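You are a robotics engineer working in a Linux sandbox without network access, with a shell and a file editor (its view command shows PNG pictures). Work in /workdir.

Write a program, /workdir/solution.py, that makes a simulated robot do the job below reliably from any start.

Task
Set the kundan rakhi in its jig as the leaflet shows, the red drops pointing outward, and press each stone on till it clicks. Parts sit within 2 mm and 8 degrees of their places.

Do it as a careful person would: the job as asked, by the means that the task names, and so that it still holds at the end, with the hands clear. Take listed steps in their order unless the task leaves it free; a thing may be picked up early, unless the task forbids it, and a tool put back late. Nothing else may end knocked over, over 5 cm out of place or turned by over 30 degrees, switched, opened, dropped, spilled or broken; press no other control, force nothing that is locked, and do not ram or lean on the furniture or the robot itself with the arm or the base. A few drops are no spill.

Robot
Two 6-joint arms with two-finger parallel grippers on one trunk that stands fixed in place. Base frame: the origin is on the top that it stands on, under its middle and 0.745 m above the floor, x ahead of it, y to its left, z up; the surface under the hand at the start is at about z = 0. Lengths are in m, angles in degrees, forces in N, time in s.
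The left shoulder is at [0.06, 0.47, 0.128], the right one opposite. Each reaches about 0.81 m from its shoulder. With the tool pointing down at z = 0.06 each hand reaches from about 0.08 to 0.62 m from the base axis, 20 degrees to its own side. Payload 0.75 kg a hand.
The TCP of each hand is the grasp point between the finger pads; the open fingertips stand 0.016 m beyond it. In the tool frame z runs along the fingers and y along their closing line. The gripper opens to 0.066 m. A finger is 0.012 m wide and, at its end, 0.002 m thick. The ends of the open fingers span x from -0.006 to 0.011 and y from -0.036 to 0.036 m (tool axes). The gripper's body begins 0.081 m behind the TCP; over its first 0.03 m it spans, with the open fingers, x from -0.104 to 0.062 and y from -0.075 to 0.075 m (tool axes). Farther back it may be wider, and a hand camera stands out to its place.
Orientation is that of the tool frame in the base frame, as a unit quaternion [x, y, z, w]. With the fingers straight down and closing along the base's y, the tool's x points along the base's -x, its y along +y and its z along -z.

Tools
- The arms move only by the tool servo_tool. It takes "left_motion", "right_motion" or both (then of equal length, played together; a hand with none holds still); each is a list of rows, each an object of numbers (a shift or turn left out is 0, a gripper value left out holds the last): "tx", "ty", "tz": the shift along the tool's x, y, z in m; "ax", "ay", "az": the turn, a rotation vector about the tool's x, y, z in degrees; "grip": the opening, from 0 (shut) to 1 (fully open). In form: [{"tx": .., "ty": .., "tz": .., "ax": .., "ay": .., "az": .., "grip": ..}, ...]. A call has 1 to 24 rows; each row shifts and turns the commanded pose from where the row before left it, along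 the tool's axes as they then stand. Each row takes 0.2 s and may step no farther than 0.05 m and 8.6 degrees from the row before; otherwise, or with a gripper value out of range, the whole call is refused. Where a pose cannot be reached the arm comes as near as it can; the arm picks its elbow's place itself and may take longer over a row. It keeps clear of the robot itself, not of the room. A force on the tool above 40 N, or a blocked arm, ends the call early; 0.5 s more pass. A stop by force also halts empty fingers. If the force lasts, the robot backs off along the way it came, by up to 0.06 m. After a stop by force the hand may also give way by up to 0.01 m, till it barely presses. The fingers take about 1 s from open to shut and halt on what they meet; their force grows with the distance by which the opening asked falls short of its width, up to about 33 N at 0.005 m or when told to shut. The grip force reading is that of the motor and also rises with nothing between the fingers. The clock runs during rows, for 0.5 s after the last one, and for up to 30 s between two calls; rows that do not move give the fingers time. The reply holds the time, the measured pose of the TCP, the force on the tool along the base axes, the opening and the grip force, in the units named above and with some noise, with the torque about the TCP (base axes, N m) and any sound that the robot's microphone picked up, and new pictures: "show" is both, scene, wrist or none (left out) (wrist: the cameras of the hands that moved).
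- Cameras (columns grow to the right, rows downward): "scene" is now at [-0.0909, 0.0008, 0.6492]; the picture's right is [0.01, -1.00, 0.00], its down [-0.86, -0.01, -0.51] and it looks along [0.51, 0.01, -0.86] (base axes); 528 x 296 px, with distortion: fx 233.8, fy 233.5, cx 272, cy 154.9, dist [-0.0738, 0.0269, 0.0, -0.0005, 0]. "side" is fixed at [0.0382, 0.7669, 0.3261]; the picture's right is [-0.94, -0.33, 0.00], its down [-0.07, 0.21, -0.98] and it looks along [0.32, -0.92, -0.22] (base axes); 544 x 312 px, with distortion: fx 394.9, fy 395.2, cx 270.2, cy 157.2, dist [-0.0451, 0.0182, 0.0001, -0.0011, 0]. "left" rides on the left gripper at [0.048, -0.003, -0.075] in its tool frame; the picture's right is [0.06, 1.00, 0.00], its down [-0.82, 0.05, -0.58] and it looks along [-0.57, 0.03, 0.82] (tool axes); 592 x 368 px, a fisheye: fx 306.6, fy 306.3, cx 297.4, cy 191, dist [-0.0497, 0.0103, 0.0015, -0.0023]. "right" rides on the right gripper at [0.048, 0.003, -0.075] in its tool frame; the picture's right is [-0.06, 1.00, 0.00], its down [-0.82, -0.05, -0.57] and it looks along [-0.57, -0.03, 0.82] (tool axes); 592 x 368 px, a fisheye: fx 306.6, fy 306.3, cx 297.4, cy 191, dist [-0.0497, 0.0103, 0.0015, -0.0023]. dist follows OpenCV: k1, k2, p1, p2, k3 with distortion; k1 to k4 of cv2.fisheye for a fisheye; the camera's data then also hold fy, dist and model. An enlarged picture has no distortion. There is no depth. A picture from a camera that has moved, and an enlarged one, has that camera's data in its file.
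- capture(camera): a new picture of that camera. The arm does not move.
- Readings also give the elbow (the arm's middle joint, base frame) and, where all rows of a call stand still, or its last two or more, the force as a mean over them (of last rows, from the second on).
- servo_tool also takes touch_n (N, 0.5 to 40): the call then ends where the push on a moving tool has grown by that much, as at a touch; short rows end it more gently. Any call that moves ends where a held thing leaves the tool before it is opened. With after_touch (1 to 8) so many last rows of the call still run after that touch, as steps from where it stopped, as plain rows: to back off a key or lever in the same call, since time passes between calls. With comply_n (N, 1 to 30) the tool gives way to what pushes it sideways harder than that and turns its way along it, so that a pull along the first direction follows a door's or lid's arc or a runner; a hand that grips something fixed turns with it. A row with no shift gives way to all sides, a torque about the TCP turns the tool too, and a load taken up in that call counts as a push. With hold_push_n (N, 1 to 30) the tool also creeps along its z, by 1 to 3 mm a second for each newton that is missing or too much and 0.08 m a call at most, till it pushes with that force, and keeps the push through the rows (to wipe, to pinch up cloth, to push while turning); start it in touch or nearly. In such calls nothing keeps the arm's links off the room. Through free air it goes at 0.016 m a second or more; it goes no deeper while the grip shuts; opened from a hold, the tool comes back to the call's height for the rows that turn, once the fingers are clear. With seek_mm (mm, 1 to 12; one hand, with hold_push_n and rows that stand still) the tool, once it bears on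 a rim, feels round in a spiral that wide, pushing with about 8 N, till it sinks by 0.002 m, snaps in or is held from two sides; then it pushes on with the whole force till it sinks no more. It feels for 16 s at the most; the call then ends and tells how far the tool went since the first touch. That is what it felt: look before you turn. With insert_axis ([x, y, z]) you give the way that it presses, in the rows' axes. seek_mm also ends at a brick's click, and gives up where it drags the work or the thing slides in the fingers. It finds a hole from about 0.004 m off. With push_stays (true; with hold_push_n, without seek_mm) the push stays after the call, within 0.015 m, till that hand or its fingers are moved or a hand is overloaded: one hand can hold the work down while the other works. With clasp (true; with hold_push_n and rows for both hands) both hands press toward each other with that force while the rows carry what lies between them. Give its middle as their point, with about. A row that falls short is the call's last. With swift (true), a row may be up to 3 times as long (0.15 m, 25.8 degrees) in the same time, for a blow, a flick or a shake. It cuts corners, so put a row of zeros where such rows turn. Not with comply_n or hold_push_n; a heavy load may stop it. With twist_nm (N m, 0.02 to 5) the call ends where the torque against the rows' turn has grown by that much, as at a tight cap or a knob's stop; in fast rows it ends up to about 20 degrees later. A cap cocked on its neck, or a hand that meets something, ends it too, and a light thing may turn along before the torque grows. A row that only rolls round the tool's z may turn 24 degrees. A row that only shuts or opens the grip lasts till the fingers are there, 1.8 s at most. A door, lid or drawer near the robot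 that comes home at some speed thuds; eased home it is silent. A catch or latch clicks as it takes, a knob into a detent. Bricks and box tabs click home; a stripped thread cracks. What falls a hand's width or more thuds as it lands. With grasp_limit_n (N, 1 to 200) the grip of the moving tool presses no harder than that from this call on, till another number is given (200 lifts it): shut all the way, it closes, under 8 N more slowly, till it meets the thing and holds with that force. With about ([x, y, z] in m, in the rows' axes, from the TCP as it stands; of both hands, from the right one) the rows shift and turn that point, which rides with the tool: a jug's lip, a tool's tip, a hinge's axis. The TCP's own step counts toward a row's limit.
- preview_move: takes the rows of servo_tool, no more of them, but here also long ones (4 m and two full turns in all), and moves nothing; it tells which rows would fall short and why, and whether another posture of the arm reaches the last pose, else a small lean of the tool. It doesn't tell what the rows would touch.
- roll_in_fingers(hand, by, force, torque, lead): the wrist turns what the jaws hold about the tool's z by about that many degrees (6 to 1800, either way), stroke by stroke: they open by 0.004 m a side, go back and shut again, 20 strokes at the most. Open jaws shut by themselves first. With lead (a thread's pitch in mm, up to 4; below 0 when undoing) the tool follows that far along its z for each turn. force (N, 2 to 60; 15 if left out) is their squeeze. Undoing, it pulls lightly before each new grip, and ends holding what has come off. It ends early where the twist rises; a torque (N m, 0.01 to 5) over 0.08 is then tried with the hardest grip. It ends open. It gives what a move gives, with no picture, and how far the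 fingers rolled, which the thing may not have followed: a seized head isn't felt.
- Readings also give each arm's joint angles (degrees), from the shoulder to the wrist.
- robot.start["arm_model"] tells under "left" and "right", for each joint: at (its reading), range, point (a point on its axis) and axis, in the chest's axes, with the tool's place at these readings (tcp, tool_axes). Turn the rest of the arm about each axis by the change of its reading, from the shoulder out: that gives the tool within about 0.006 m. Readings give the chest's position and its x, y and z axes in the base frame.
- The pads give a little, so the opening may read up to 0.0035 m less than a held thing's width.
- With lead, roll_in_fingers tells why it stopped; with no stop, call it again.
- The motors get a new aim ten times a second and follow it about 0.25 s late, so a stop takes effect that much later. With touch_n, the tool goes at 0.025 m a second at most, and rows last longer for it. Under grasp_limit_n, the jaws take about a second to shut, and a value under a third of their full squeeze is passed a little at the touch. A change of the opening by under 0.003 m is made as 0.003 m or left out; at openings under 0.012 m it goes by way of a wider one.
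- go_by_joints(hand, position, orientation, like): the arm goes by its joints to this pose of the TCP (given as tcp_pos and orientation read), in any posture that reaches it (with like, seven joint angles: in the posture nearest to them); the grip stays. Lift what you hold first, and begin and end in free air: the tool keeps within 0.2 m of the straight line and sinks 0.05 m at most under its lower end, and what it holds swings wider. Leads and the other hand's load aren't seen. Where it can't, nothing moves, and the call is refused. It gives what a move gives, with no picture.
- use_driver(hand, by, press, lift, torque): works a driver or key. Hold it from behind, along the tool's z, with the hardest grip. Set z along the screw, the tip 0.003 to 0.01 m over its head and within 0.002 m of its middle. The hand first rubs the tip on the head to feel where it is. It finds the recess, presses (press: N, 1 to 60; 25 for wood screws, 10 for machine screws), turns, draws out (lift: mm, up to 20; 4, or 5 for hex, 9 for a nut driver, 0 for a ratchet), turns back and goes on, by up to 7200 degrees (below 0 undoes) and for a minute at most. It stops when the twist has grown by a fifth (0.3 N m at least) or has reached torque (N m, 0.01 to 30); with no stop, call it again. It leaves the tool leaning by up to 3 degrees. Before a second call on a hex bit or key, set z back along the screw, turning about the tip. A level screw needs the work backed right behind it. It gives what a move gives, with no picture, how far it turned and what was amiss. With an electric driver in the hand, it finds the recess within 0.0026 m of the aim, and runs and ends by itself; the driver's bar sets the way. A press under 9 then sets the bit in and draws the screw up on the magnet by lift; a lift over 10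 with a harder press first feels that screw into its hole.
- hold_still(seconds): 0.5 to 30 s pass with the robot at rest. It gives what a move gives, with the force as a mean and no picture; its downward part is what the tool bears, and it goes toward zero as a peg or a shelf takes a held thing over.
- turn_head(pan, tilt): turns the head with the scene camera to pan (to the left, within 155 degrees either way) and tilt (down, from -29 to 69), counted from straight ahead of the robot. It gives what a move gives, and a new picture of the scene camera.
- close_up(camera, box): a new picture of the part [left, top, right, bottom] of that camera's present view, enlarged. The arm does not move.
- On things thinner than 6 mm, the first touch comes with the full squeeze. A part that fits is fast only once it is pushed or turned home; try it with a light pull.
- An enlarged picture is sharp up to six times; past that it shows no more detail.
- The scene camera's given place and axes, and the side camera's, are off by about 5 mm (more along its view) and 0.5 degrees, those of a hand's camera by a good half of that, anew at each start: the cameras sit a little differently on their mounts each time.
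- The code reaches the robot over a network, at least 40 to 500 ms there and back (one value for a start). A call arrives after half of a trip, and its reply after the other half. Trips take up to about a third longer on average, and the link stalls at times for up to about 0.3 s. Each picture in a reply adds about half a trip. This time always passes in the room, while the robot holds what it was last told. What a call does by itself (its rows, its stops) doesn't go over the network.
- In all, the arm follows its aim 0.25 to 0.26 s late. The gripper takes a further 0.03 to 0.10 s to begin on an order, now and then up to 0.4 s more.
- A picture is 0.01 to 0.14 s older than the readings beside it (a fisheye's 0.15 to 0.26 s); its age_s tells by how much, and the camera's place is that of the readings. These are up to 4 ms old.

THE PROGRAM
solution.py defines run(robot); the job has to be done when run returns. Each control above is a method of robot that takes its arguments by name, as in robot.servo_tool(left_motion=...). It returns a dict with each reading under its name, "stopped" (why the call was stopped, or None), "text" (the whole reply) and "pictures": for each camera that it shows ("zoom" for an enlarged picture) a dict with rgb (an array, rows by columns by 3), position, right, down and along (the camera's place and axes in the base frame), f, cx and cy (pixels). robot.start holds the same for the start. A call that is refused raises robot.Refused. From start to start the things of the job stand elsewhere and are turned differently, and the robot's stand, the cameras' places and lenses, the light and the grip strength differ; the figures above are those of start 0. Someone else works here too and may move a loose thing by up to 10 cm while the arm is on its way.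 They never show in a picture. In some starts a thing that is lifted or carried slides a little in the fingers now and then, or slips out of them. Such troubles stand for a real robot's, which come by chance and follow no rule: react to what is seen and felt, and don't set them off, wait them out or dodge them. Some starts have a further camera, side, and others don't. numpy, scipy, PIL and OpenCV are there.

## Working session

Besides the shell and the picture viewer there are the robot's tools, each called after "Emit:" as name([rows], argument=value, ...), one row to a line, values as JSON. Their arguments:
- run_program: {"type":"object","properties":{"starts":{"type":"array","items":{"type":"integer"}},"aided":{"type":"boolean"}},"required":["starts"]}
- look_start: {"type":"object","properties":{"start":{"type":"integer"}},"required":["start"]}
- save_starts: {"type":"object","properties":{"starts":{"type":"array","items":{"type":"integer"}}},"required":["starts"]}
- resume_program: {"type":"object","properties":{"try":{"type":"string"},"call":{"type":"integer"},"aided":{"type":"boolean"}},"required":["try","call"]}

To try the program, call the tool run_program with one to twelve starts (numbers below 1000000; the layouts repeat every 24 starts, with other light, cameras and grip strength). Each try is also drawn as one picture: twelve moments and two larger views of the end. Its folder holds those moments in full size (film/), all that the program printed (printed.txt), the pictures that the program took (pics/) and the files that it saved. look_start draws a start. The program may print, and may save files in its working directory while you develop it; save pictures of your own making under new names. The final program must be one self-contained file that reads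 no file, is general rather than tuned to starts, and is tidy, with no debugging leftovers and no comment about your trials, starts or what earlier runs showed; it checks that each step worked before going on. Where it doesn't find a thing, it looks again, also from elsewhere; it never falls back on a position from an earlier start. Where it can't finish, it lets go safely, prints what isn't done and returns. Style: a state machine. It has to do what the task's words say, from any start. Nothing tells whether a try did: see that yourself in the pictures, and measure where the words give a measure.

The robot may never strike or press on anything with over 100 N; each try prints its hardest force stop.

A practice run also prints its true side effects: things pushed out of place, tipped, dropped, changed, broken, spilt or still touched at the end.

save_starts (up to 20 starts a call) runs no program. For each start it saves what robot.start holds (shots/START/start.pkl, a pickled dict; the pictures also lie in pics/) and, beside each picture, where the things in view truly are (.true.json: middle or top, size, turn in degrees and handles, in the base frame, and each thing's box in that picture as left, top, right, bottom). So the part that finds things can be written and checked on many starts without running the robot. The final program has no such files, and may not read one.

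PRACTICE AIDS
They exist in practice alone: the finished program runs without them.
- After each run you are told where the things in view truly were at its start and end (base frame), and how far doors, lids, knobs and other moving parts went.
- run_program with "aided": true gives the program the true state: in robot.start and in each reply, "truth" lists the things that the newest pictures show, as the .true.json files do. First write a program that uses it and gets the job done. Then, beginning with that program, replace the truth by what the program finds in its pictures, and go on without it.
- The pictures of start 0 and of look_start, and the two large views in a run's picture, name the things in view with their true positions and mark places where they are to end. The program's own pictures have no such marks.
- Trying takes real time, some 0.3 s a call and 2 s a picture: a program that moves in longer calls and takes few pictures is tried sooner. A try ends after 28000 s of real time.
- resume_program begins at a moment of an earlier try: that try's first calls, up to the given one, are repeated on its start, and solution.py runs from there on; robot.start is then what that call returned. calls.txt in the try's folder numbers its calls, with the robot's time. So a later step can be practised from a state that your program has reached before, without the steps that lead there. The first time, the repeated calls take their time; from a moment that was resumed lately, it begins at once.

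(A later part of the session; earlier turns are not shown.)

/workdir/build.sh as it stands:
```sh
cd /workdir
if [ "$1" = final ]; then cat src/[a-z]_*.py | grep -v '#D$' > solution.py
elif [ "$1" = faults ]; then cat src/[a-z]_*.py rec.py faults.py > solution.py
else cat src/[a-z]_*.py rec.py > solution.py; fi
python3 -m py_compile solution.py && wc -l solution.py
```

```bash
cd /workdir && sh build.sh final && awk 'length>120{print FILENAME": "FNR}' solution.py; grep -n -i -E "say\(|#D|debug|trial|open\(|pickle|truth|start [0-9]|run [0-9]" solution.py | cut -c1-140; python3 -m pyflakes solution.py 2>&1 | head; python3 - <<'E'
import ast,re,collections
s=open('/workdir/solution.py').read(); t=ast.parse(s)
names=collections.Counter(re.findall(r'[A-Za-z_]\w*',s))
for n in ast.walk(t):
    if isinstance(n,(ast.FunctionDef,ast.ClassDef)) and names[n.name]<2: print('unused def',n.name)
    if isinstance(n,ast.Name) and isinstance(n.ctx,ast.Store) and names[n.id]<2: print('unused name',n.id,n.lineno)
    if isinstance(n,ast.Attribute) and isinstance(n.ctx,ast.Store) and names[n.attr]<2: print('unused attr',n.attr,n.lineno)
for f in ast.walk(t):
    if isinstance(f,ast.FunctionDef):
        st={n.id for n in ast.walk(f) if isinstance(n,ast.Name) and isinstance(n.ctx,ast.Store)}|{a.arg for a in f.args.args}
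        ld={n.id for n in ast.walk(f) if isinstance(n,ast.Name) and isinstance(n.ctx,ast.Load)}
        u=st-ld-{'_','self'}
        if u: print(f.name,u)
E
sed -n 1,275p solution.py
```

```text
1700 solution.py
577:def trials_of(view, shape, guess, reach, turns, rises, around):
580:    pixel, trials = view.project(middle), []
582:        trial = pose((guess @ turned)[:3, :3], view.on_level(pixel, middle[2] + rise))
583:        step, merit = best_shift(view, marks_of(view, shape, trial, around), reach * view.pixels_per_mm(middle))
584:        trials.append((merit, pose(trial[:3, :3], view.on_level(pixel + step, trial[2, 3]))))
585:    return [trial for _, trial in sorted(trials, key=lambda trial: -trial[0])]
591:    best, *others = trials_of(view, shape, guess, reach, [turn(z=angle) for angle in headings], rises, around)
592:    unturned = next(trial for trial in (best, *others) if np.allclose(trial[:3, :3], guess[:3, :3]))
606:    return trials_of(view, kind.shape, shift(*point), reach, kind.rests, (-10, 0, 10), around)
609:def fit_fallen(view, kind, trial, around):
614:        trial = trials_of(view, kind.shape, trial, 3, nudges, (-0.7 * step, 0, 0.7 * step), around)[0]
615:    return fit_shape(view, kind.shape, trial, spread(4, 6), around)
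621:    trials = fallen_poses(view, kind, point, 12, around)
623:        likeliest = [trial for trial in trials if is_toppled(trial) == toppled][:count]
624:        fit = max((fit_fallen(view, kind, trial, [*around, *view.backdrop(backdrop)]) for trial in likeliest),
1300:        for trial in fallen_poses(view, kind, spot, SEARCH_REACH, arm.fingers()) if view else []:
1301:            place = view.on_level(view.project(trial[:3, 3]), spot[2])
python3.13: No module named pyflakes
"""Sets the kundan rakhi in its jig, part by part in the leaflet's order.

Lengths are in millimetres; poses are 4 x 4 matrices. Every position comes from
fitting a model of the thing to an enlarged picture of a hand camera.
"""
from dataclasses import dataclass, replace
from functools import cached_property
from itertools import product

import cv2
import numpy as np
from scipy.spatial import KDTree
from scipy.spatial.transform import Rotation

DEGREE = np.pi / 180


# ------------------------------------------------------------------ geometry

def pose(rotation=np.eye(3), at=(0, 0, 0)):
    matrix = np.eye(4)
    matrix[:3, :3] = rotation
    matrix[:3, 3] = at
    return matrix


def shift(x=0.0, y=0.0, z=0.0):
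    return pose(at=(x, y, z))


def motion(vector):
    """The pose for three shifts and a rotation vector."""
    return pose(cv2.Rodrigues(np.array(vector[3:], float))[0], vector[:3])


def vector_of(matrix):
    return np.r_[matrix[:3, 3], Rotation.from_matrix(matrix[:3, :3]).as_rotvec()]


def turn(x=0.0, y=0.0, z=0.0):
    """The pose for a rotation vector in degrees."""
    return motion([0, 0, 0, x * DEGREE, y * DEGREE, z * DEGREE])


def inverse(matrix):
    return pose(matrix[:3, :3].T, -matrix[:3, :3].T @ matrix[:3, 3])


def carry(matrix, points):
    return np.asarray(points, float) @ matrix[:3, :3].T + matrix[:3, 3]


def adjoint(matrix):
    """Carries a small motion from a frame into the frame in which its pose is given."""
    rotation = matrix[:3, :3]
    lever = np.cross(matrix[:3, 3], rotation.T).T
    return np.block([[rotation, lever], [np.zeros((3, 3)), rotation]])


def heading(matrix):
    return np.arctan2(matrix[1, 0] - matrix[0, 1], matrix[0, 0] + matrix[1, 1]) / DEGREE


def lean(matrix):
    return np.arccos(np.clip(matrix[2, 2], -1, 1)) / DEGREE


def is_toppled(matrix):
    return lean(matrix) > 60


def levelled(matrix):
    return shift(*matrix[:3, 3]) @ turn(z=heading(matrix))


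def at_rest(matrix):
    """A measured pose, levelled unless it clearly leans."""
    return matrix if lean(matrix) > 3.5 else levelled(matrix)


def spread(shifts, turns):
    """A covariance from three shifts (mm) and three turns (degrees)."""
    return np.diag(np.r_[np.ones(3) * shifts, np.ones(3) * turns * DEGREE] ** 2)


def wrapped(angle, period=360.0):
    return (angle + period / 2) % period - period / 2


DOWN = turn(y=180)


# -------------------------------------------------------------------- shapes

# What a surface looks like in any light: log(green / blue), log(red / green), log(brightness).
TONES = {
    "mat": (0, 0, 0), "table": (0, 0, 1), "finger": (0, 0, 0), "wood": (0.4, 0.3, 0.8),
    "gold": (0.85, 0.3, 0.5), "bead": (0.85, 0.3, 0.5), "felt": (-0.7, 1.5, 0.5), "red": (-0.2, 1.3, 0.3),
    "white": (0, 0, 1), "green": (0.7, -0.9, 0.3), "unknown": (np.nan,) * 3,
}


@dataclass
class Solid:
    """A convex piece; the outline of a traced one is looked for in pictures."""
    corners: np.ndarray
    surface: str
    top: float      # its height, any lean aside: what is higher hides what is lower
    traced: bool = True


def moved(solids, matrix):
    return [Solid(carry(matrix, s.corners), s.surface, s.top + matrix[2, 3], s.traced) for s in solids]


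def untraced(solids):
    return [Solid(s.corners, s.surface, s.top, False) for s in solids]


def circle(radius, count=32):
    angles = np.arange(count) * 2 * np.pi / count
    return radius * np.c_[np.cos(angles), np.sin(angles)]


def square(half):
    return half * np.array([[1.0, 1], [-1, 1], [-1, -1], [1, -1]])


def pear(radius, tip):
    start = np.arccos(radius / tip)
    angles = np.linspace(start, 2 * np.pi - start, 24)
    return np.vstack([radius * np.c_[np.cos(angles), np.sin(angles)], [tip, 0]])


def loft(surface, *layers, at=(0, 0), traced=True):
    """The solid spanned by outlines at given heights."""
    corners = np.vstack([np.c_[outline + at, np.full(len(outline), height)] for outline, height in layers])
    return Solid(corners, surface, corners[:, 2].max(), traced)


def row_of_gems(half, count):
    side = np.c_[np.full(count - 1, half), np.linspace(-half, half, count)[:-1], np.zeros(count - 1)]
    return np.vstack([carry(turn(z=90 * k), side)[:, :2] for k in range(4)])


def frame_shape(outer, inner, height):
    bar = np.array([[outer, outer], [outer, -outer], [inner, inner], [inner, -inner]])
    return [solid for k in range(4)
            for solid in moved([loft("gold", (bar, 0), (bar, height))], turn(z=90 * k))]


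def gem_border(outer, inner, height, row, count, radius, girdle, top, surface):
    gem = circle(radius, 8)
    return frame_shape(outer, inner, height) + [
        loft(surface, (gem, height), (gem, girdle), (0.55 * gem, top), at=at) for at in row_of_gems(row, count)]


def chain_border():
    ball = [(circle(0.85 * np.cos(rise), 10), 3.94 + 0.85 * np.sin(rise)) for rise in (-0.3, 0.2, 0.7, 1.2)]
    rows = np.vstack([row_of_gems(16.45, 17), row_of_gems(14.55, 16)])
    return frame_shape(17.28, 13.57, 3.69) + [loft("bead", *ball, at=at) for at in rows]


def stone_shape(cup, gem, surface):
    return [loft("gold", (cup, 0), (cup, 5.6)), loft(surface, (gem, 5.93), (gem, 6.25), (0.52 * gem, STONE_TOP))]


def finger_shape(width):
    """Both fingers in the tool frame."""
    tip = product((8.74, -1.17), (0, 1.13), [15.9])
    root = product((20.0, -19.8), (5.2, 26.0), [-40])
    corners = np.array([*tip, *root]) + [0, width / 2, 0]
    return [Solid(corners * [1, side, 1], "finger", 40) for side in (1, -1)]


FINGERTIP = np.array([3.8, 0, 15.9])
FELT_HEIGHT = 27.0
STEP = 3.2
STEP_HALVES = (16.5, 12.2, 7.9)
STUD_HEIGHT = 3.3
POST_TOP = 13.3
STUD_RADII = {"drop": 28.25, "green": 37.25}
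DISC_RADIUS = 42.85
STONE_TOP = 8.2
FLANKS = (60, -60)      # the ways that a drop's straight sides face


def backing_shape():
    """The backing in its jig; z is 0 on the felt, x runs through a green stone's stud."""
    def stud(at, foot):
        return loft("gold", (circle(1.9, 16), foot), (circle(1.9, 16), foot + STUD_HEIGHT - 0.7),
                    (circle(1.3, 16), foot + STUD_HEIGHT), at=at)

    diamond = turn(z=45)
    disc = circle(DISC_RADIUS, 96)
    solids = [loft("wood", (circle(50, 48), -3), traced=False), loft("felt", (disc, 0), (disc, -2.6))]
    for k in range(4):
        lug = square(1) * [2.5, 10.5] + [45.3, 0]
        tie = square(1) * [6, 3] + [48, 0]
        solids += moved([loft("unknown", (lug, -3), (lug, 1), traced=False)], turn(z=45 + 90 * k))
        solids += moved([loft("unknown", (tie, -3), (tie, 0.5), traced=False)], turn(z=90 * k))
        solids += moved([stud((STUD_RADII["green"], 0), 0)], turn(z=90 * k))
        solids += moved([stud((STUD_RADII["drop"], 0), 0)], turn(z=45 + 90 * k))
    for level, half in enumerate(STEP_HALVES, 1):
        solids += moved([loft("felt", (square(half), level * STEP), traced=False)], diamond)
    post = loft("gold", (square(2.6), 3 * STEP), (square(2.6), POST_TOP - 0.6), (square(2), POST_TOP))
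    return solids + moved([post], diamond) + [stud((0, 0), POST_TOP)]


BACKING = backing_shape()


@dataclass(eq=False)
class Kind:
    """A kind of part. Its frame lies in its underside, on the axis of its hole."""
    name: str
    shape: list
    surface: str
    half: float
    period: float
    hover: float
    tips: tuple

    @property
    def is_stone(self):
        return self.name.endswith("stone")

    @property
    def radius(self):
        """That of a view that holds it."""
        return 1.5 * self.half + 3

    @property
    def loose(self):
        """The opening that lets it go without brushing its neighbours."""
        return 2 * self.half + (6 if self.is_stone else 3.6)

    @property
    def headings(self):
        """Turns that lie close enough together for a search."""
        return range(0, self.period, 15 if self.is_stone else 6)

    @property
    def rests(self):
        """How it may lie after a fall. A border may lean on something; a stone may lie on its face, crown or flank."""
        tilts = [(0, 0), (0, 180)] if self.is_stone else [(0, 0), *circle(15, 6), *circle(29, 10)]
        flanks = () if not self.is_stone else FLANKS if self.period == 360 else (0,)
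        return [*(turn(*tilt) @ turn(z=angle) for tilt, angle in product(tilts, self.headings)),
                *(turn(z=angle) @ turn(y=tilt) @ turn(z=flank)
                  for angle, tilt, flank in product(range(0, 360, 15), (90, 145), flanks))]


CRYSTAL = Kind("crystal border", gem_border(22.13, 17.88, 2.96, 20.02, 11, 1.7, 3.66, 5.27, "white"),
               "white", half=22.1, period=90, hover=5.5, tips=(11, 0, 1.0))
CHAIN = Kind("ball chain border", chain_border(), "gold", half=17.3, period=90, hover=5.5, tips=(0, 0, 1.1))
RUBY = Kind("ruby border", gem_border(12.98, 9.18, 3.14, 11.13, 7, 1.83, 3.46, 4.96, "red"),
            "red", half=13.0, period=90, hover=5.5, tips=(0, 0, 1.0))
TILE = Kind("centre tile", gem_border(8.65, 2.88, 4.04, 7.21, 8, 0.71, 4.37, 4.87, "red"),
            "gold", half=8.6, period=90, hover=8.5, tips=(0, 0, 1.2))
WHITE = Kind("white stone", stone_shape(circle(5.22), circle(4.33, 8), "white"),
             "white", half=5.2, period=45, hover=5.5, tips=(0, 0, 3.0))
DROP = Kind("red drop stone", stone_shape(pear(5.2, 10.42), pear(4.27, 8.41), "red"),
            "red", half=5.2, period=360, hover=6.5, tips=(2, 0, 3.0))
GREEN = Kind("green stone", stone_shape(circle(5.22), circle(4.33, 8), "green"),
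             "green", half=5.2, period=45, hover=6.5, tips=(0, 0, 3.0))

# The leaflet: each part with its place on the backing.
LEAFLET = [
    *((kind, shift(z=level * STEP) @ turn(z=45)) for level, kind in enumerate((CRYSTAL, CHAIN, RUBY, TILE))),
    (WHITE, shift(z=POST_TOP)),
    *((DROP, turn(z=angle) @ shift(STUD_RADII["drop"])) for angle in (45, -45, 135, -135)),
    *((GREEN, turn(z=angle) @ shift(STUD_RADII["green"])) for angle in (0, 90, -90, 180)),
]
```

```bash
cd /workdir && cat src/c_vision.py src/e_survey.py
```

```text
# -------------------------------------------------------------------- vision

# The channels of a view in which a mark can show.
YELLOW, RED, LIGHT, YELLOW_OR_GLARE, GLEAM = range(5)


class View:
    """An enlarged picture of something at about a given distance, with the pose of its camera."""

    def __init__(self, picture, distance=100.0):
        self.focal, self.distance = picture["f"], distance
        self.centre = np.array([picture["cx"], picture["cy"]])
        self.size = np.array(picture["rgb"].shape[1::-1])
        self.camera = camera_pose(picture)
        self.colour = cv2.GaussianBlur(picture["rgb"].astype(np.float32), (0, 0), 1.0)
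        red, green, blue = np.log(self.colour + 10).transpose(2, 0, 1)
        self.glare = np.clip((self.colour.min(2) - 150) / 90, 0, 1)
        self.tone = np.dstack([green - blue, red - green, (red + green + blue) / 3, green - blue + 0.85 * self.glare])

    def project(self, points):
        """Pixels of points in the base frame."""
        seen = carry(inverse(self.camera), points)
        return seen[..., :2] / np.maximum(seen[..., 2:], 5) * self.focal + self.centre

    def on_level(self, pixel, height):
        """The point at a given height that a pixel shows."""
        ray = self.camera[:3, :3] @ np.r_[(pixel - self.centre) / self.focal, 1]
        return self.camera[:3, 3] + ray * (height - self.camera[2, 3]) / ray[2]

    def pixels_per_mm(self, point):
        return self.focal / carry(inverse(self.camera), point)[2]

    @cached_property
    def gleam(self):
        """How much each pixel looks like the middle of a bead, which is brighter than all around it."""
        blur = 0.4 * self.focal / self.distance
        light = cv2.GaussianBlur(np.log(self.colour[..., :2].sum(2) + 20), (0, 0), blur)
        xx, xy, yy = (cv2.Sobel(light, -1, 2 - dy, dy, scale=blur ** 2 / 2) for dy in range(3))
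        return -(xx + yy) / 2 - np.hypot((xx - yy) / 2, xy)

    @cached_property
    def beads(self):
        """The pixels at which the gleam has a peak."""
        least = np.maximum(cv2.dilate(self.gleam, np.ones((5, 5))), min(self.gleam.max(), 0.05))
        return KDTree(np.argwhere(self.gleam >= least)[:, ::-1])

    @cached_property
    def slopes(self):
        """Gradients of the tones, and the gleam, at half size, by channel and direction."""
        small = cv2.pyrDown(self.tone)
        return np.array([[cv2.Sobel(small[..., k], -1, dx, 1 - dx, scale=1 / 8) for dx in (1, 0)]
                         for k in range(GLEAM)] + [[cv2.pyrDown(self.gleam)] * 2])

    def ignore(self, corners):
        """Keeps searches off a solid."""
        hull = cv2.convexHull(np.round(self.project(corners) / 2).astype(np.int32))
        mask = cv2.fillConvexPoly(np.zeros(self.slopes.shape[2:], np.uint8), hull, 1)
        self.slopes[..., cv2.dilate(mask, np.ones((7, 7))) > 0] = 0

    def backdrop(self, solids):
        """Solids that look the same in this view, but lie behind everything else."""
        return [Solid(2 * solid.corners - self.camera[:3, 3], solid.surface, solid.top - 100) for solid in solids]

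    def hues_on(self, place, outline, height):
        pixels = self.project(carry(place, np.c_[outline, np.full(len(outline), height)]))
        x, y = np.clip(np.round(pixels), 0, self.size - 1).astype(int).T
        return self.tone[y, x, :2]

    def has_colours(self, kind, place):
        """Tells a stone from those of other colours, and a border from its bare stand, which has its outline."""
        if kind.is_stone:
            own, height = ("gold", 1.5) if is_toppled(place) else (kind.surface, 7)
            hue = np.median(self.hues_on(place, circle(2.8), height), 0)
            return own == min((own, "white", "red", "green"), key=lambda gem: np.linalg.norm(hue - TONES[gem][:2]))
        in_hole = np.median(self.hues_on(place, circle(0.15 * kind.half), 3), 0)
        return np.median(np.hypot(*(self.hues_on(place, row_of_gems(0.88 * kind.half, 16), 3.5) - in_hole).T)) > 0.14


def camera_pose(picture):
    axes = np.array([picture["right"], picture["down"], picture["along"]]).T
    return pose(Rotation.from_matrix(axes).as_matrix(), np.array(picture["position"]) * 1000)


def box_around(lens, camera, point, radius):
    """The part of a camera's picture that holds what lies within a radius of a point."""
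    seen = carry(inverse(camera), point)
    angle = np.arctan2(np.hypot(*seen[:2]), seen[2])
    spot = angle if lens.get("model") == "fisheye" else np.tan(min(angle, 1.1))
    spot *= 1 + np.dot(lens.get("dist", [0, 0])[:2], spot ** np.array([2, 4]))
    middle = [lens["cx"], lens["cy"]] + lens["f"] * spot * seen[:2] / np.hypot(*seen[:2])
    size = np.array(lens["rgb"].shape[1::-1])
    half = int(np.clip(lens["f"] * np.arctan2(radius, np.linalg.norm(seen)), 40, size.min() / 2))
    middle = np.clip(np.round(middle), half, size - half).astype(int)
    return np.r_[middle - half, middle + half].tolist()


@dataclass
class Marks:
    """Visible points of solids, each with a direction and the change that is expected along it."""
    points: np.ndarray
    pixels: np.ndarray
    normals: np.ndarray
    channels: np.ndarray
    contrasts: np.ndarray


class Drawing:
    """Solids as a view would show them, the higher ones drawn over the lower."""

    def __init__(self, view, solids):
        self.view = view
        self.solids = sorted(solids, key=lambda solid: solid.top)
        self.labels = np.zeros(view.size[::-1], np.int32)
        self.felt_heights = np.full(view.size[::-1], -1000, np.float32)
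        self.outlines, self.beads = [np.zeros((0, 6))], [np.zeros((0, 6))]     # label, point, normal
        ends = np.cumsum([len(solid.corners) for solid in self.solids])
        projected = np.split(view.project(np.vstack([solid.corners for solid in self.solids])), ends)
        for label, (solid, pixels) in enumerate(zip(self.solids, projected), 1):
            if (pixels.max(0) > 0).all() and (pixels.min(0) < view.size).all():
                self.draw(label, solid, pixels)

    def draw(self, label, solid, pixels):
        hull = cv2.convexHull(pixels.astype(np.float32), returnPoints=False)[:, 0]
        polygon = np.round(pixels[hull] * 16).astype(np.int32)
        cv2.fillConvexPoly(self.labels, polygon, label, cv2.LINE_8, 4)
        if solid.surface == "felt":
            cv2.fillConvexPoly(self.felt_heights, polygon, solid.corners[:, 2].min(), cv2.LINE_8, 4)
        if not solid.traced:
            return
        after = np.roll(hull, -1)
        sides = pixels[after] - pixels[hull]
        lengths = np.hypot(*sides.T)
        ends = np.r_[0, np.cumsum(lengths)]
        count = max(6, int(ends[-1] / 4))
        along = (np.arange(count) + 0.5) * ends[-1] / count
        side = np.searchsorted(ends, along) - 1
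        share = ((along - ends[side]) / lengths[side])[:, None]
        points = solid.corners[hull[side]] * (1 - share) + solid.corners[after[side]] * share
        self.outlines.append(np.c_[np.full(count, label), points, sides[side, ::-1] * [1, -1] / lengths[side, None]])
        if solid.surface == "bead":
            self.beads += [np.r_[label, solid.corners.mean(0), normal] for normal in np.eye(2)]

    def at(self, image, pixels):
        x, y = np.clip(np.round(pixels), 0, self.view.size - 1).astype(int).T
        return image[y, x]

    def unpack(self, samples):
        samples = np.vstack(samples)
        return samples[:, 0].astype(int), samples[:, 1:4], self.view.project(samples[:, 1:4]), samples[:, 4:]

    def edge_marks(self):
        label, points, pixels, normals = self.unpack(self.outlines)
        tones = np.array([TONES["mat"]] + [TONES[solid.surface] for solid in self.solids])
        deep, within, beyond, far = (self.at(self.labels, pixels + normals * step) for step in (-3.5, -2, 2, 3.5))
        change = tones[beyond] - tones[label]
        channels = np.where(abs(change[:, YELLOW]) >= 0.3, YELLOW, np.where(abs(change[:, RED]) >= 0.6, RED, LIGHT))
        contrasts = change[np.arange(len(change)), channels]
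        keep = (within == label) & (beyond < label) & (self.at(self.felt_heights, pixels) < points[:, 2] + 1.5)
        keep &= (tones[deep] == tones[label]).all(1) & (tones[far] == tones[beyond]).all(1) & (abs(contrasts) > 0.2)

        # Gold that glares is as white as a crystal: it tells no edge against one, and counts as gold against the rest.
        by_white = (tones[[label, beyond]] == TONES["white"]).all(2).any(0)
        keep &= ~by_white | (channels != YELLOW) | (self.at(self.view.glare, pixels + 2.5 * normals) == 0)
        channels[(channels == YELLOW) & ~by_white] = YELLOW_OR_GLARE
        return keep, points, pixels, normals, channels, contrasts

    def bead_marks(self):
        label, points, pixels, normals = self.unpack(self.beads)
        keep = self.at(self.labels, pixels) == label
        return keep, points, pixels, normals, np.full(len(label), GLEAM), np.ones(len(label))

    def marks(self):
        keep, points, pixels, *rest = map(np.concatenate, zip(self.edge_marks(), self.bead_marks()))
        keep &= ((pixels > 6) & (pixels < self.view.size - 7)).all(1)
        return Marks(*(values[keep] for values in (points, pixels, *rest)))


def marks_of(view, shape, place, around):
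    """The marks of a shape among other solids. Seen from below, its lower solids hide the higher."""
    solids = moved(shape, place)
    if carry(inverse(place), view.camera[:3, 3])[2] < 0:
        solids.reverse()
        solids = [replace(solid, top=solids[0].top) for solid in solids]
    return Drawing(view, solids + untraced(around)).marks()


def profiles(image, pixels, normals, steps):
    """The image along each normal."""
    tangents = normals[:, ::-1] * [1, -1]
    total = 0
    for aside in (-1, 1):
        at = ((pixels + aside * tangents)[:, None] + normals[:, None] * steps[:, None]).astype(np.float32)
        total = total + cv2.remap(image, at[..., 0], at[..., 1], cv2.INTER_LINEAR,
                                  borderMode=cv2.BORDER_REPLICATE)
    return total / 2


def peak_of(slope, weight):
    """Place and height of the best peak in each row, counted from the row's middle."""
    rows = np.arange(len(slope))
    inner = slope[:, 1:-1]
    merit = np.where((inner >= slope[:, :-2]) & (inner > slope[:, 2:]), weight, 0)
    best = merit.argmax(1) + 1
    before, top, after = slope[rows, best - 1], slope[rows, best], slope[rows, best + 1]
    nudge = np.clip(0.5 * (before - after) / np.minimum(before - 2 * top + after, -1e-9), -0.5, 0.5)
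    return best + nudge - (slope.shape[1] - 1) / 2, np.where(merit.max(1) > 0, top, 0)


def beads_near(view, marks, reach):
    """How far the nearest bead lies from each mark, in pixels, and whether it is within reach."""
    distances, nearest = view.beads.query(marks.pixels)
    return ((view.beads.data[nearest] - marks.pixels) * marks.normals).sum(1), distances < reach + 1


def edges_near(view, marks, reach):
    """How far an edge lies from each mark, in pixels, and how clear it is."""
    rows = np.arange(len(marks.pixels))
    steps = np.arange(-reach - 2.0, reach + 3)
    tone = profiles(view.tone, marks.pixels, marks.normals, steps)[rows, :, marks.channels % GLEAM]
    slope = (tone[:, 2:] - tone[:, :-2]) / 2 / marks.contrasts[:, None]
    nearness = np.exp(-0.5 * (steps[2:-2] / reach) ** 2)
    gaps, strength = peak_of(slope, np.minimum(slope[:, 1:-1], 0.25) * nearness)

    # Tones shift an edge toward its darker side; the colours themselves place it truly.
    colour = profiles(view.colour, marks.pixels + marks.normals * gaps[:, None],
                      marks.normals, np.arange(-4.0, 5))
    inside, outside = colour[:, 0], colour[:, -1]
    outer = outside / np.maximum(np.linalg.norm(outside, axis=1, keepdims=True), 1e-6)
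    own = inside - outer * (inside * outer).sum(1, keepdims=True)
    by_brightness = (marks.channels == LIGHT) | (marks.channels == YELLOW_OR_GLARE) & (inside.min(1) > 170)
    own = np.where(by_brightness[:, None], inside - outside, own)
    amount = np.einsum("nsc,nc->ns", colour, own)
    slope = amount[:, :-2] - amount[:, 2:]
    nudge, height = peak_of(slope, slope[:, 1:-1])
    clear = np.where((strength > 0.05) & (height > 0), np.minimum(strength / 0.15, 1), 0)
    return gaps + np.where(clear > 0, nudge, 0), clear


def best_shift(view, marks, reach):
    """The shift in pixels, up to reach, that lays the marks best on edges, and its merit."""
    half = int(reach / 2) + 1
    if len(marks.pixels) < 12:
        return np.zeros(2), 0.0
    slopes = np.pad(view.slopes, [(0, 0), (0, 0), (half, half), (half, half)])
    chosen = np.arange(0, len(marks.pixels), max(1, len(marks.pixels) // 150))
    merit = 0
    for k in chosen:
        x, y = np.round(marks.pixels[k] / 2).astype(int)
        window = slopes[marks.channels[k], :, y:y + 2 * half + 1, x:x + 2 * half + 1]
        normal = (marks.normals[k] / marks.contrasts[k]).astype(np.float32)
        merit = merit + np.clip(window[0] * normal[0] + window[1] * normal[1], -0.1, 0.2)
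    _, best, _, at = cv2.minMaxLoc(merit)
    return 2.0 * (np.array(at) - half), best / len(chosen) / 0.2


@dataclass
class Fit:
    pose: np.ndarray
    information: np.ndarray
    support: float      # the share of the marks that the picture bears out
    edges: int          # their number

    @property
    def merit(self):
        return self.edges * self.support


EDGE_NOISE = 1.5
FAINT_SUPPORT, FAIR_SUPPORT, GOOD_SUPPORT, CLEAR_SUPPORT = 0.25, 0.38, 0.5, 0.66


def fit_shape(view, shape, guess, covariance, around=(), start=None, reaches=(8, 5, 3, 3)):
    """The pose at which a shape's outline lies on the picture's edges, given a guess and its covariance."""
    place = guess if start is None else start
    prior = np.linalg.inv(covariance)
    for reach in reaches:
        marks = marks_of(view, shape, place, around)
        if len(marks.pixels) < 12:
            return Fit(place, np.zeros((6, 6)), 0.0, 0)
        gaps, clear = edges_near(view, marks, reach)
        if GLEAM in marks.channels:
            gaps, clear = np.where(marks.channels == GLEAM, beads_near(view, marks, reach), (gaps, clear))
        goals = marks.pixels + marks.normals * gaps[:, None]
        points = carry(inverse(place), marks.points)
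        for round_ in range(4):
            relative = inverse(view.camera) @ place
            seen = carry(relative, points)
            flat = seen[:, :2] / seen[:, 2:]
            misses = ((flat * view.focal + view.centre - goals) * marks.normals).sum(1)
            pull = np.c_[marks.normals, -(flat * marks.normals).sum(1)] * view.focal / seen[:, 2:]
            pull = pull @ relative[:3, :3]
            jacobian = np.c_[pull, np.cross(points, pull)]
            scale = max(1.0, reach / (2 + round_))
            weights = clear / (1 + (misses / scale) ** 2) ** 2 / EDGE_NOISE ** 2
            information = jacobian.T @ (jacobian * weights[:, None])
            gradient = jacobian.T @ (weights * misses) + prior @ vector_of(inverse(guess) @ place)
            place = place @ motion(-np.linalg.solve(information + prior, gradient))
    on_edge = (clear > 0) & (abs(misses) < 1.5)
    return Fit(place, information, on_edge.mean(), on_edge.sum())


def trials_of(view, shape, guess, reach, turns, rises, around):
    """The guess with each of some turns and rises, shifted within reach (mm) to where it matches; the best first."""
    middle = guess[:3, 3]
    pixel, trials = view.project(middle), []
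    for turned, rise in product(turns, rises):
        trial = pose((guess @ turned)[:3, :3], view.on_level(pixel, middle[2] + rise))
        step, merit = best_shift(view, marks_of(view, shape, trial, around), reach * view.pixels_per_mm(middle))
        trials.append((merit, pose(trial[:3, :3], view.on_level(pixel + step, trial[2, 3]))))
    return [trial for _, trial in sorted(trials, key=lambda trial: -trial[0])]


def find_shape(view, shape, guess, covariance, reach, headings=(0,), rises=(0,), around=()):
    """As fit_shape, after a search near the guess.
    A turn that hides part of the outline may seem to fit well, so it has to beat the unturned shape."""
    best, *others = trials_of(view, shape, guess, reach, [turn(z=angle) for angle in headings], rises, around)
    unturned = next(trial for trial in (best, *others) if np.allclose(trial[:3, :3], guess[:3, :3]))
    fit = max((fit_shape(view, shape, guess, covariance, around, start)
               for start in ([best] if best is unturned else [best, unturned])), key=lambda fit: fit.merit)
    if fit.support > CLEAR_SUPPORT or not any(solid.surface == "bead" and solid.traced for solid in shape):
        return fit

    # Against the light, beads do not stand out from the gold between them.
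    plain = [replace(solid, surface="gold") for solid in shape]
    return max(fit, find_shape(view, plain, guess, covariance, reach, headings, rises, around),
               key=lambda fit: fit.support)


def fallen_poses(view, kind, point, reach, around):
    """How a part might lie within reach of a point, the likeliest first."""
    return trials_of(view, kind.shape, shift(*point), reach, kind.rests, (-10, 0, 10), around)


def fit_fallen(view, kind, trial, around):
    """As fit_shape, from a rough pose of a fallen part."""
    for step in (6, 3):
        nudges = [turn(x, y, z / 2) for x, y, z in product((-step, 0, step), repeat=3)
                  if x == y == 0 or not kind.is_stone]
        trial = trials_of(view, kind.shape, trial, 3, nudges, (-0.7 * step, 0, 0.7 * step), around)[0]
    return fit_shape(view, kind.shape, trial, spread(4, 6), around)


def find_fallen(view, kind, point, around, behind):
    """The fit of a part that has fallen close to a point, or None.
    A toppled stone shows little but gold, so it has to stand out all round."""
    trials = fallen_poses(view, kind, point, 12, around)
    for toppled, count, backdrop, least in ((False, 3, behind, GOOD_SUPPORT), (True, 8, [], CLEAR_SUPPORT)):
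        likeliest = [trial for trial in trials if is_toppled(trial) == toppled][:count]
        fit = max((fit_fallen(view, kind, trial, [*around, *view.backdrop(backdrop)]) for trial in likeliest),
                  key=lambda fit: fit.merit, default=None)
        if fit and fit.support > least and view.has_colours(kind, fit.pose):
            return fit
    return None


# --------------------------------------------------------------------- survey

# The share of a thing's patch that its telling surface takes at the least.
SHARES = {"wood": 1.0, "gold": 0.45, "white": 0.15, "red": 0.15, "green": 0.15}


@dataclass(eq=False)
class Patch:
    """Something that stands out from its ground, as seen from straight above."""
    middle: np.ndarray
    width: float
    shares: dict
    ground: str

    @property
    def has_gem(self):
        return any(self.shares[gem] > SHARES[gem] for gem in ("red", "green"))

    def count_near(self, patches, distance):
        return sum(np.linalg.norm(patch.middle - self.middle) < distance for patch in patches)

    def doubt(self, width, surface):
        """How unlike it is to a thing of a given width and surface that lies on the mat."""
        colour = 3 * max(1 - self.shares[surface] / SHARES[surface], 0)
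        foreign = 3 * min(max(self.shares[gem] / SHARES[gem] for gem in {"red", "green"} - {surface}), 1)
        size = (self.width - width - 3) / (1.5 + 0.04 * width)
        return colour ** 2 + foreign ** 2 + size ** 2 + 6 * (self.ground != "mat")


def chart_of(views, middle, reach, step):
    """A level around a point: its points, and their tones against those of the mat."""
    across = np.arange(-reach, reach, step)
    points = np.dstack([*np.meshgrid(across, across), np.zeros((len(across),) * 2)]) + middle
    tones, margins = np.zeros(points.shape, np.float32), np.zeros(points.shape[:2])
    for view in views:
        pixels = view.project(points).astype(np.float32)
        margin = np.minimum(pixels, view.size - 1 - pixels).min(2)
        better = margin > margins
        tones[better] = cv2.remap(view.tone, pixels, None, cv2.INTER_LINEAR)[better, :3]
        margins[better] = margin[better]
    seen = tones[margins > 0]
    tones -= np.median(seen[seen[:, 2] < np.percentile(seen[:, 2], 20)], 0)
    tones[margins <= 0] = TONES["table"]
    return points, tones


def patches_on(views, middle, reach, step):
    """What stands out within reach of a point, taken to lie at that point's height."""
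    def worked(image, operation, diameter):
        return cv2.morphologyEx(image, operation, cv2.getStructuringElement(cv2.MORPH_ELLIPSE, (diameter,) * 2))

    points, tones = chart_of(views, middle, reach, step)
    light = tones[..., 2].copy()
    tones[..., 2] -= worked(worked(light, cv2.MORPH_CLOSE, 15 // step), cv2.MORPH_OPEN, 75 // step)
    marked = np.uint8((np.hypot(tones[..., 0], tones[..., 1]) > 0.27) | (tones[..., 2] > 0.5))
    marked = worked(marked, cv2.MORPH_CLOSE, 3)
    _, holes, sizes, _ = cv2.connectedComponentsWithStats(1 - marked, connectivity=4)
    marked[sizes[holes, cv2.CC_STAT_AREA] < (40 / step) ** 2] = 1
    count, labels = cv2.connectedComponents(worked(marked, cv2.MORPH_OPEN, 9))
    depth = cv2.distanceTransform(marked, cv2.DIST_L2, 5)
    surfaces = np.array([TONES[surface] / np.linalg.norm(TONES[surface]) for surface in SHARES])
    patches = []
    for own in (labels == label for label in range(1, count)):
        width = (2 * depth[own].max() - 1) * step
        if np.ptp(points[own], axis=0).max() < 1.6 * width + 25:
            amounts = tones[own] @ surfaces.T
            shares = np.bincount(amounts.argmax(1), amounts.max(1) > 0.4, len(SHARES)) / own.sum()
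            beside = (worked(np.uint8(own), cv2.MORPH_DILATE, 21 // step) > 0) & ~own
            patches.append(Patch(points[own].mean(0), width, dict(zip(SHARES, shares)),
                                 "table" if np.percentile(light[beside], 75) > 0.55 else "mat"))
    return patches
```

```bash
cd /workdir && sed -i -E 's/\btrials_of\b/matches_of/g; s/\btrials\b/matches/g; s/\btrial\b/match/g' src/c_vision.py src/g_job.py && sed -i 's/shifted within reach (mm) to where it matches; the best first/shifted within reach (mm) to where it fits; the best first/' src/c_vision.py && sh build.sh final && awk 'length>120{print FILENAME": "FNR}' solution.py; grep -n "match" solution.py | cut -c1-150; cp -r src old/src_050; cp solution.py old/final_050.py
```

```text
1700 solution.py
577:def matches_of(view, shape, guess, reach, turns, rises, around):
580:    pixel, matches = view.project(middle), []
582:        match = pose((guess @ turned)[:3, :3], view.on_level(pixel, middle[2] + rise))
583:        step, merit = best_shift(view, marks_of(view, shape, match, around), reach * view.pixels_per_mm(middle))
584:        matches.append((merit, pose(match[:3, :3], view.on_level(pixel + step, match[2, 3]))))
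585:    return [match for _, match in sorted(matches, key=lambda match: -match[0])]
591:    best, *others = matches_of(view, shape, guess, reach, [turn(z=angle) for angle in headings], rises, around)
592:    unturned = next(match for match in (best, *others) if np.allclose(match[:3, :3], guess[:3, :3]))
606:    return matches_of(view, kind.shape, shift(*point), reach, kind.rests, (-10, 0, 10), around)
609:def fit_fallen(view, kind, match, around):
614:        match = matches_of(view, kind.shape, match, 3, nudges, (-0.7 * step, 0, 0.7 * step), around)[0]
615:    return fit_shape(view, kind.shape, match, spread(4, 6), around)
621:    matches = fallen_poses(view, kind, point, 12, around)
623:        likeliest = [match for match in matches if is_toppled(match) == toppled][:count]
624:        fit = max((fit_fallen(view, kind, match, [*around, *view.backdrop(backdrop)]) for match in likeliest),
1300:        for match in fallen_poses(view, kind, spot, SEARCH_REACH, arm.fingers()) if view else []:
1301:            place = view.on_level(view.project(match[:3, 3]), spot[2])
```

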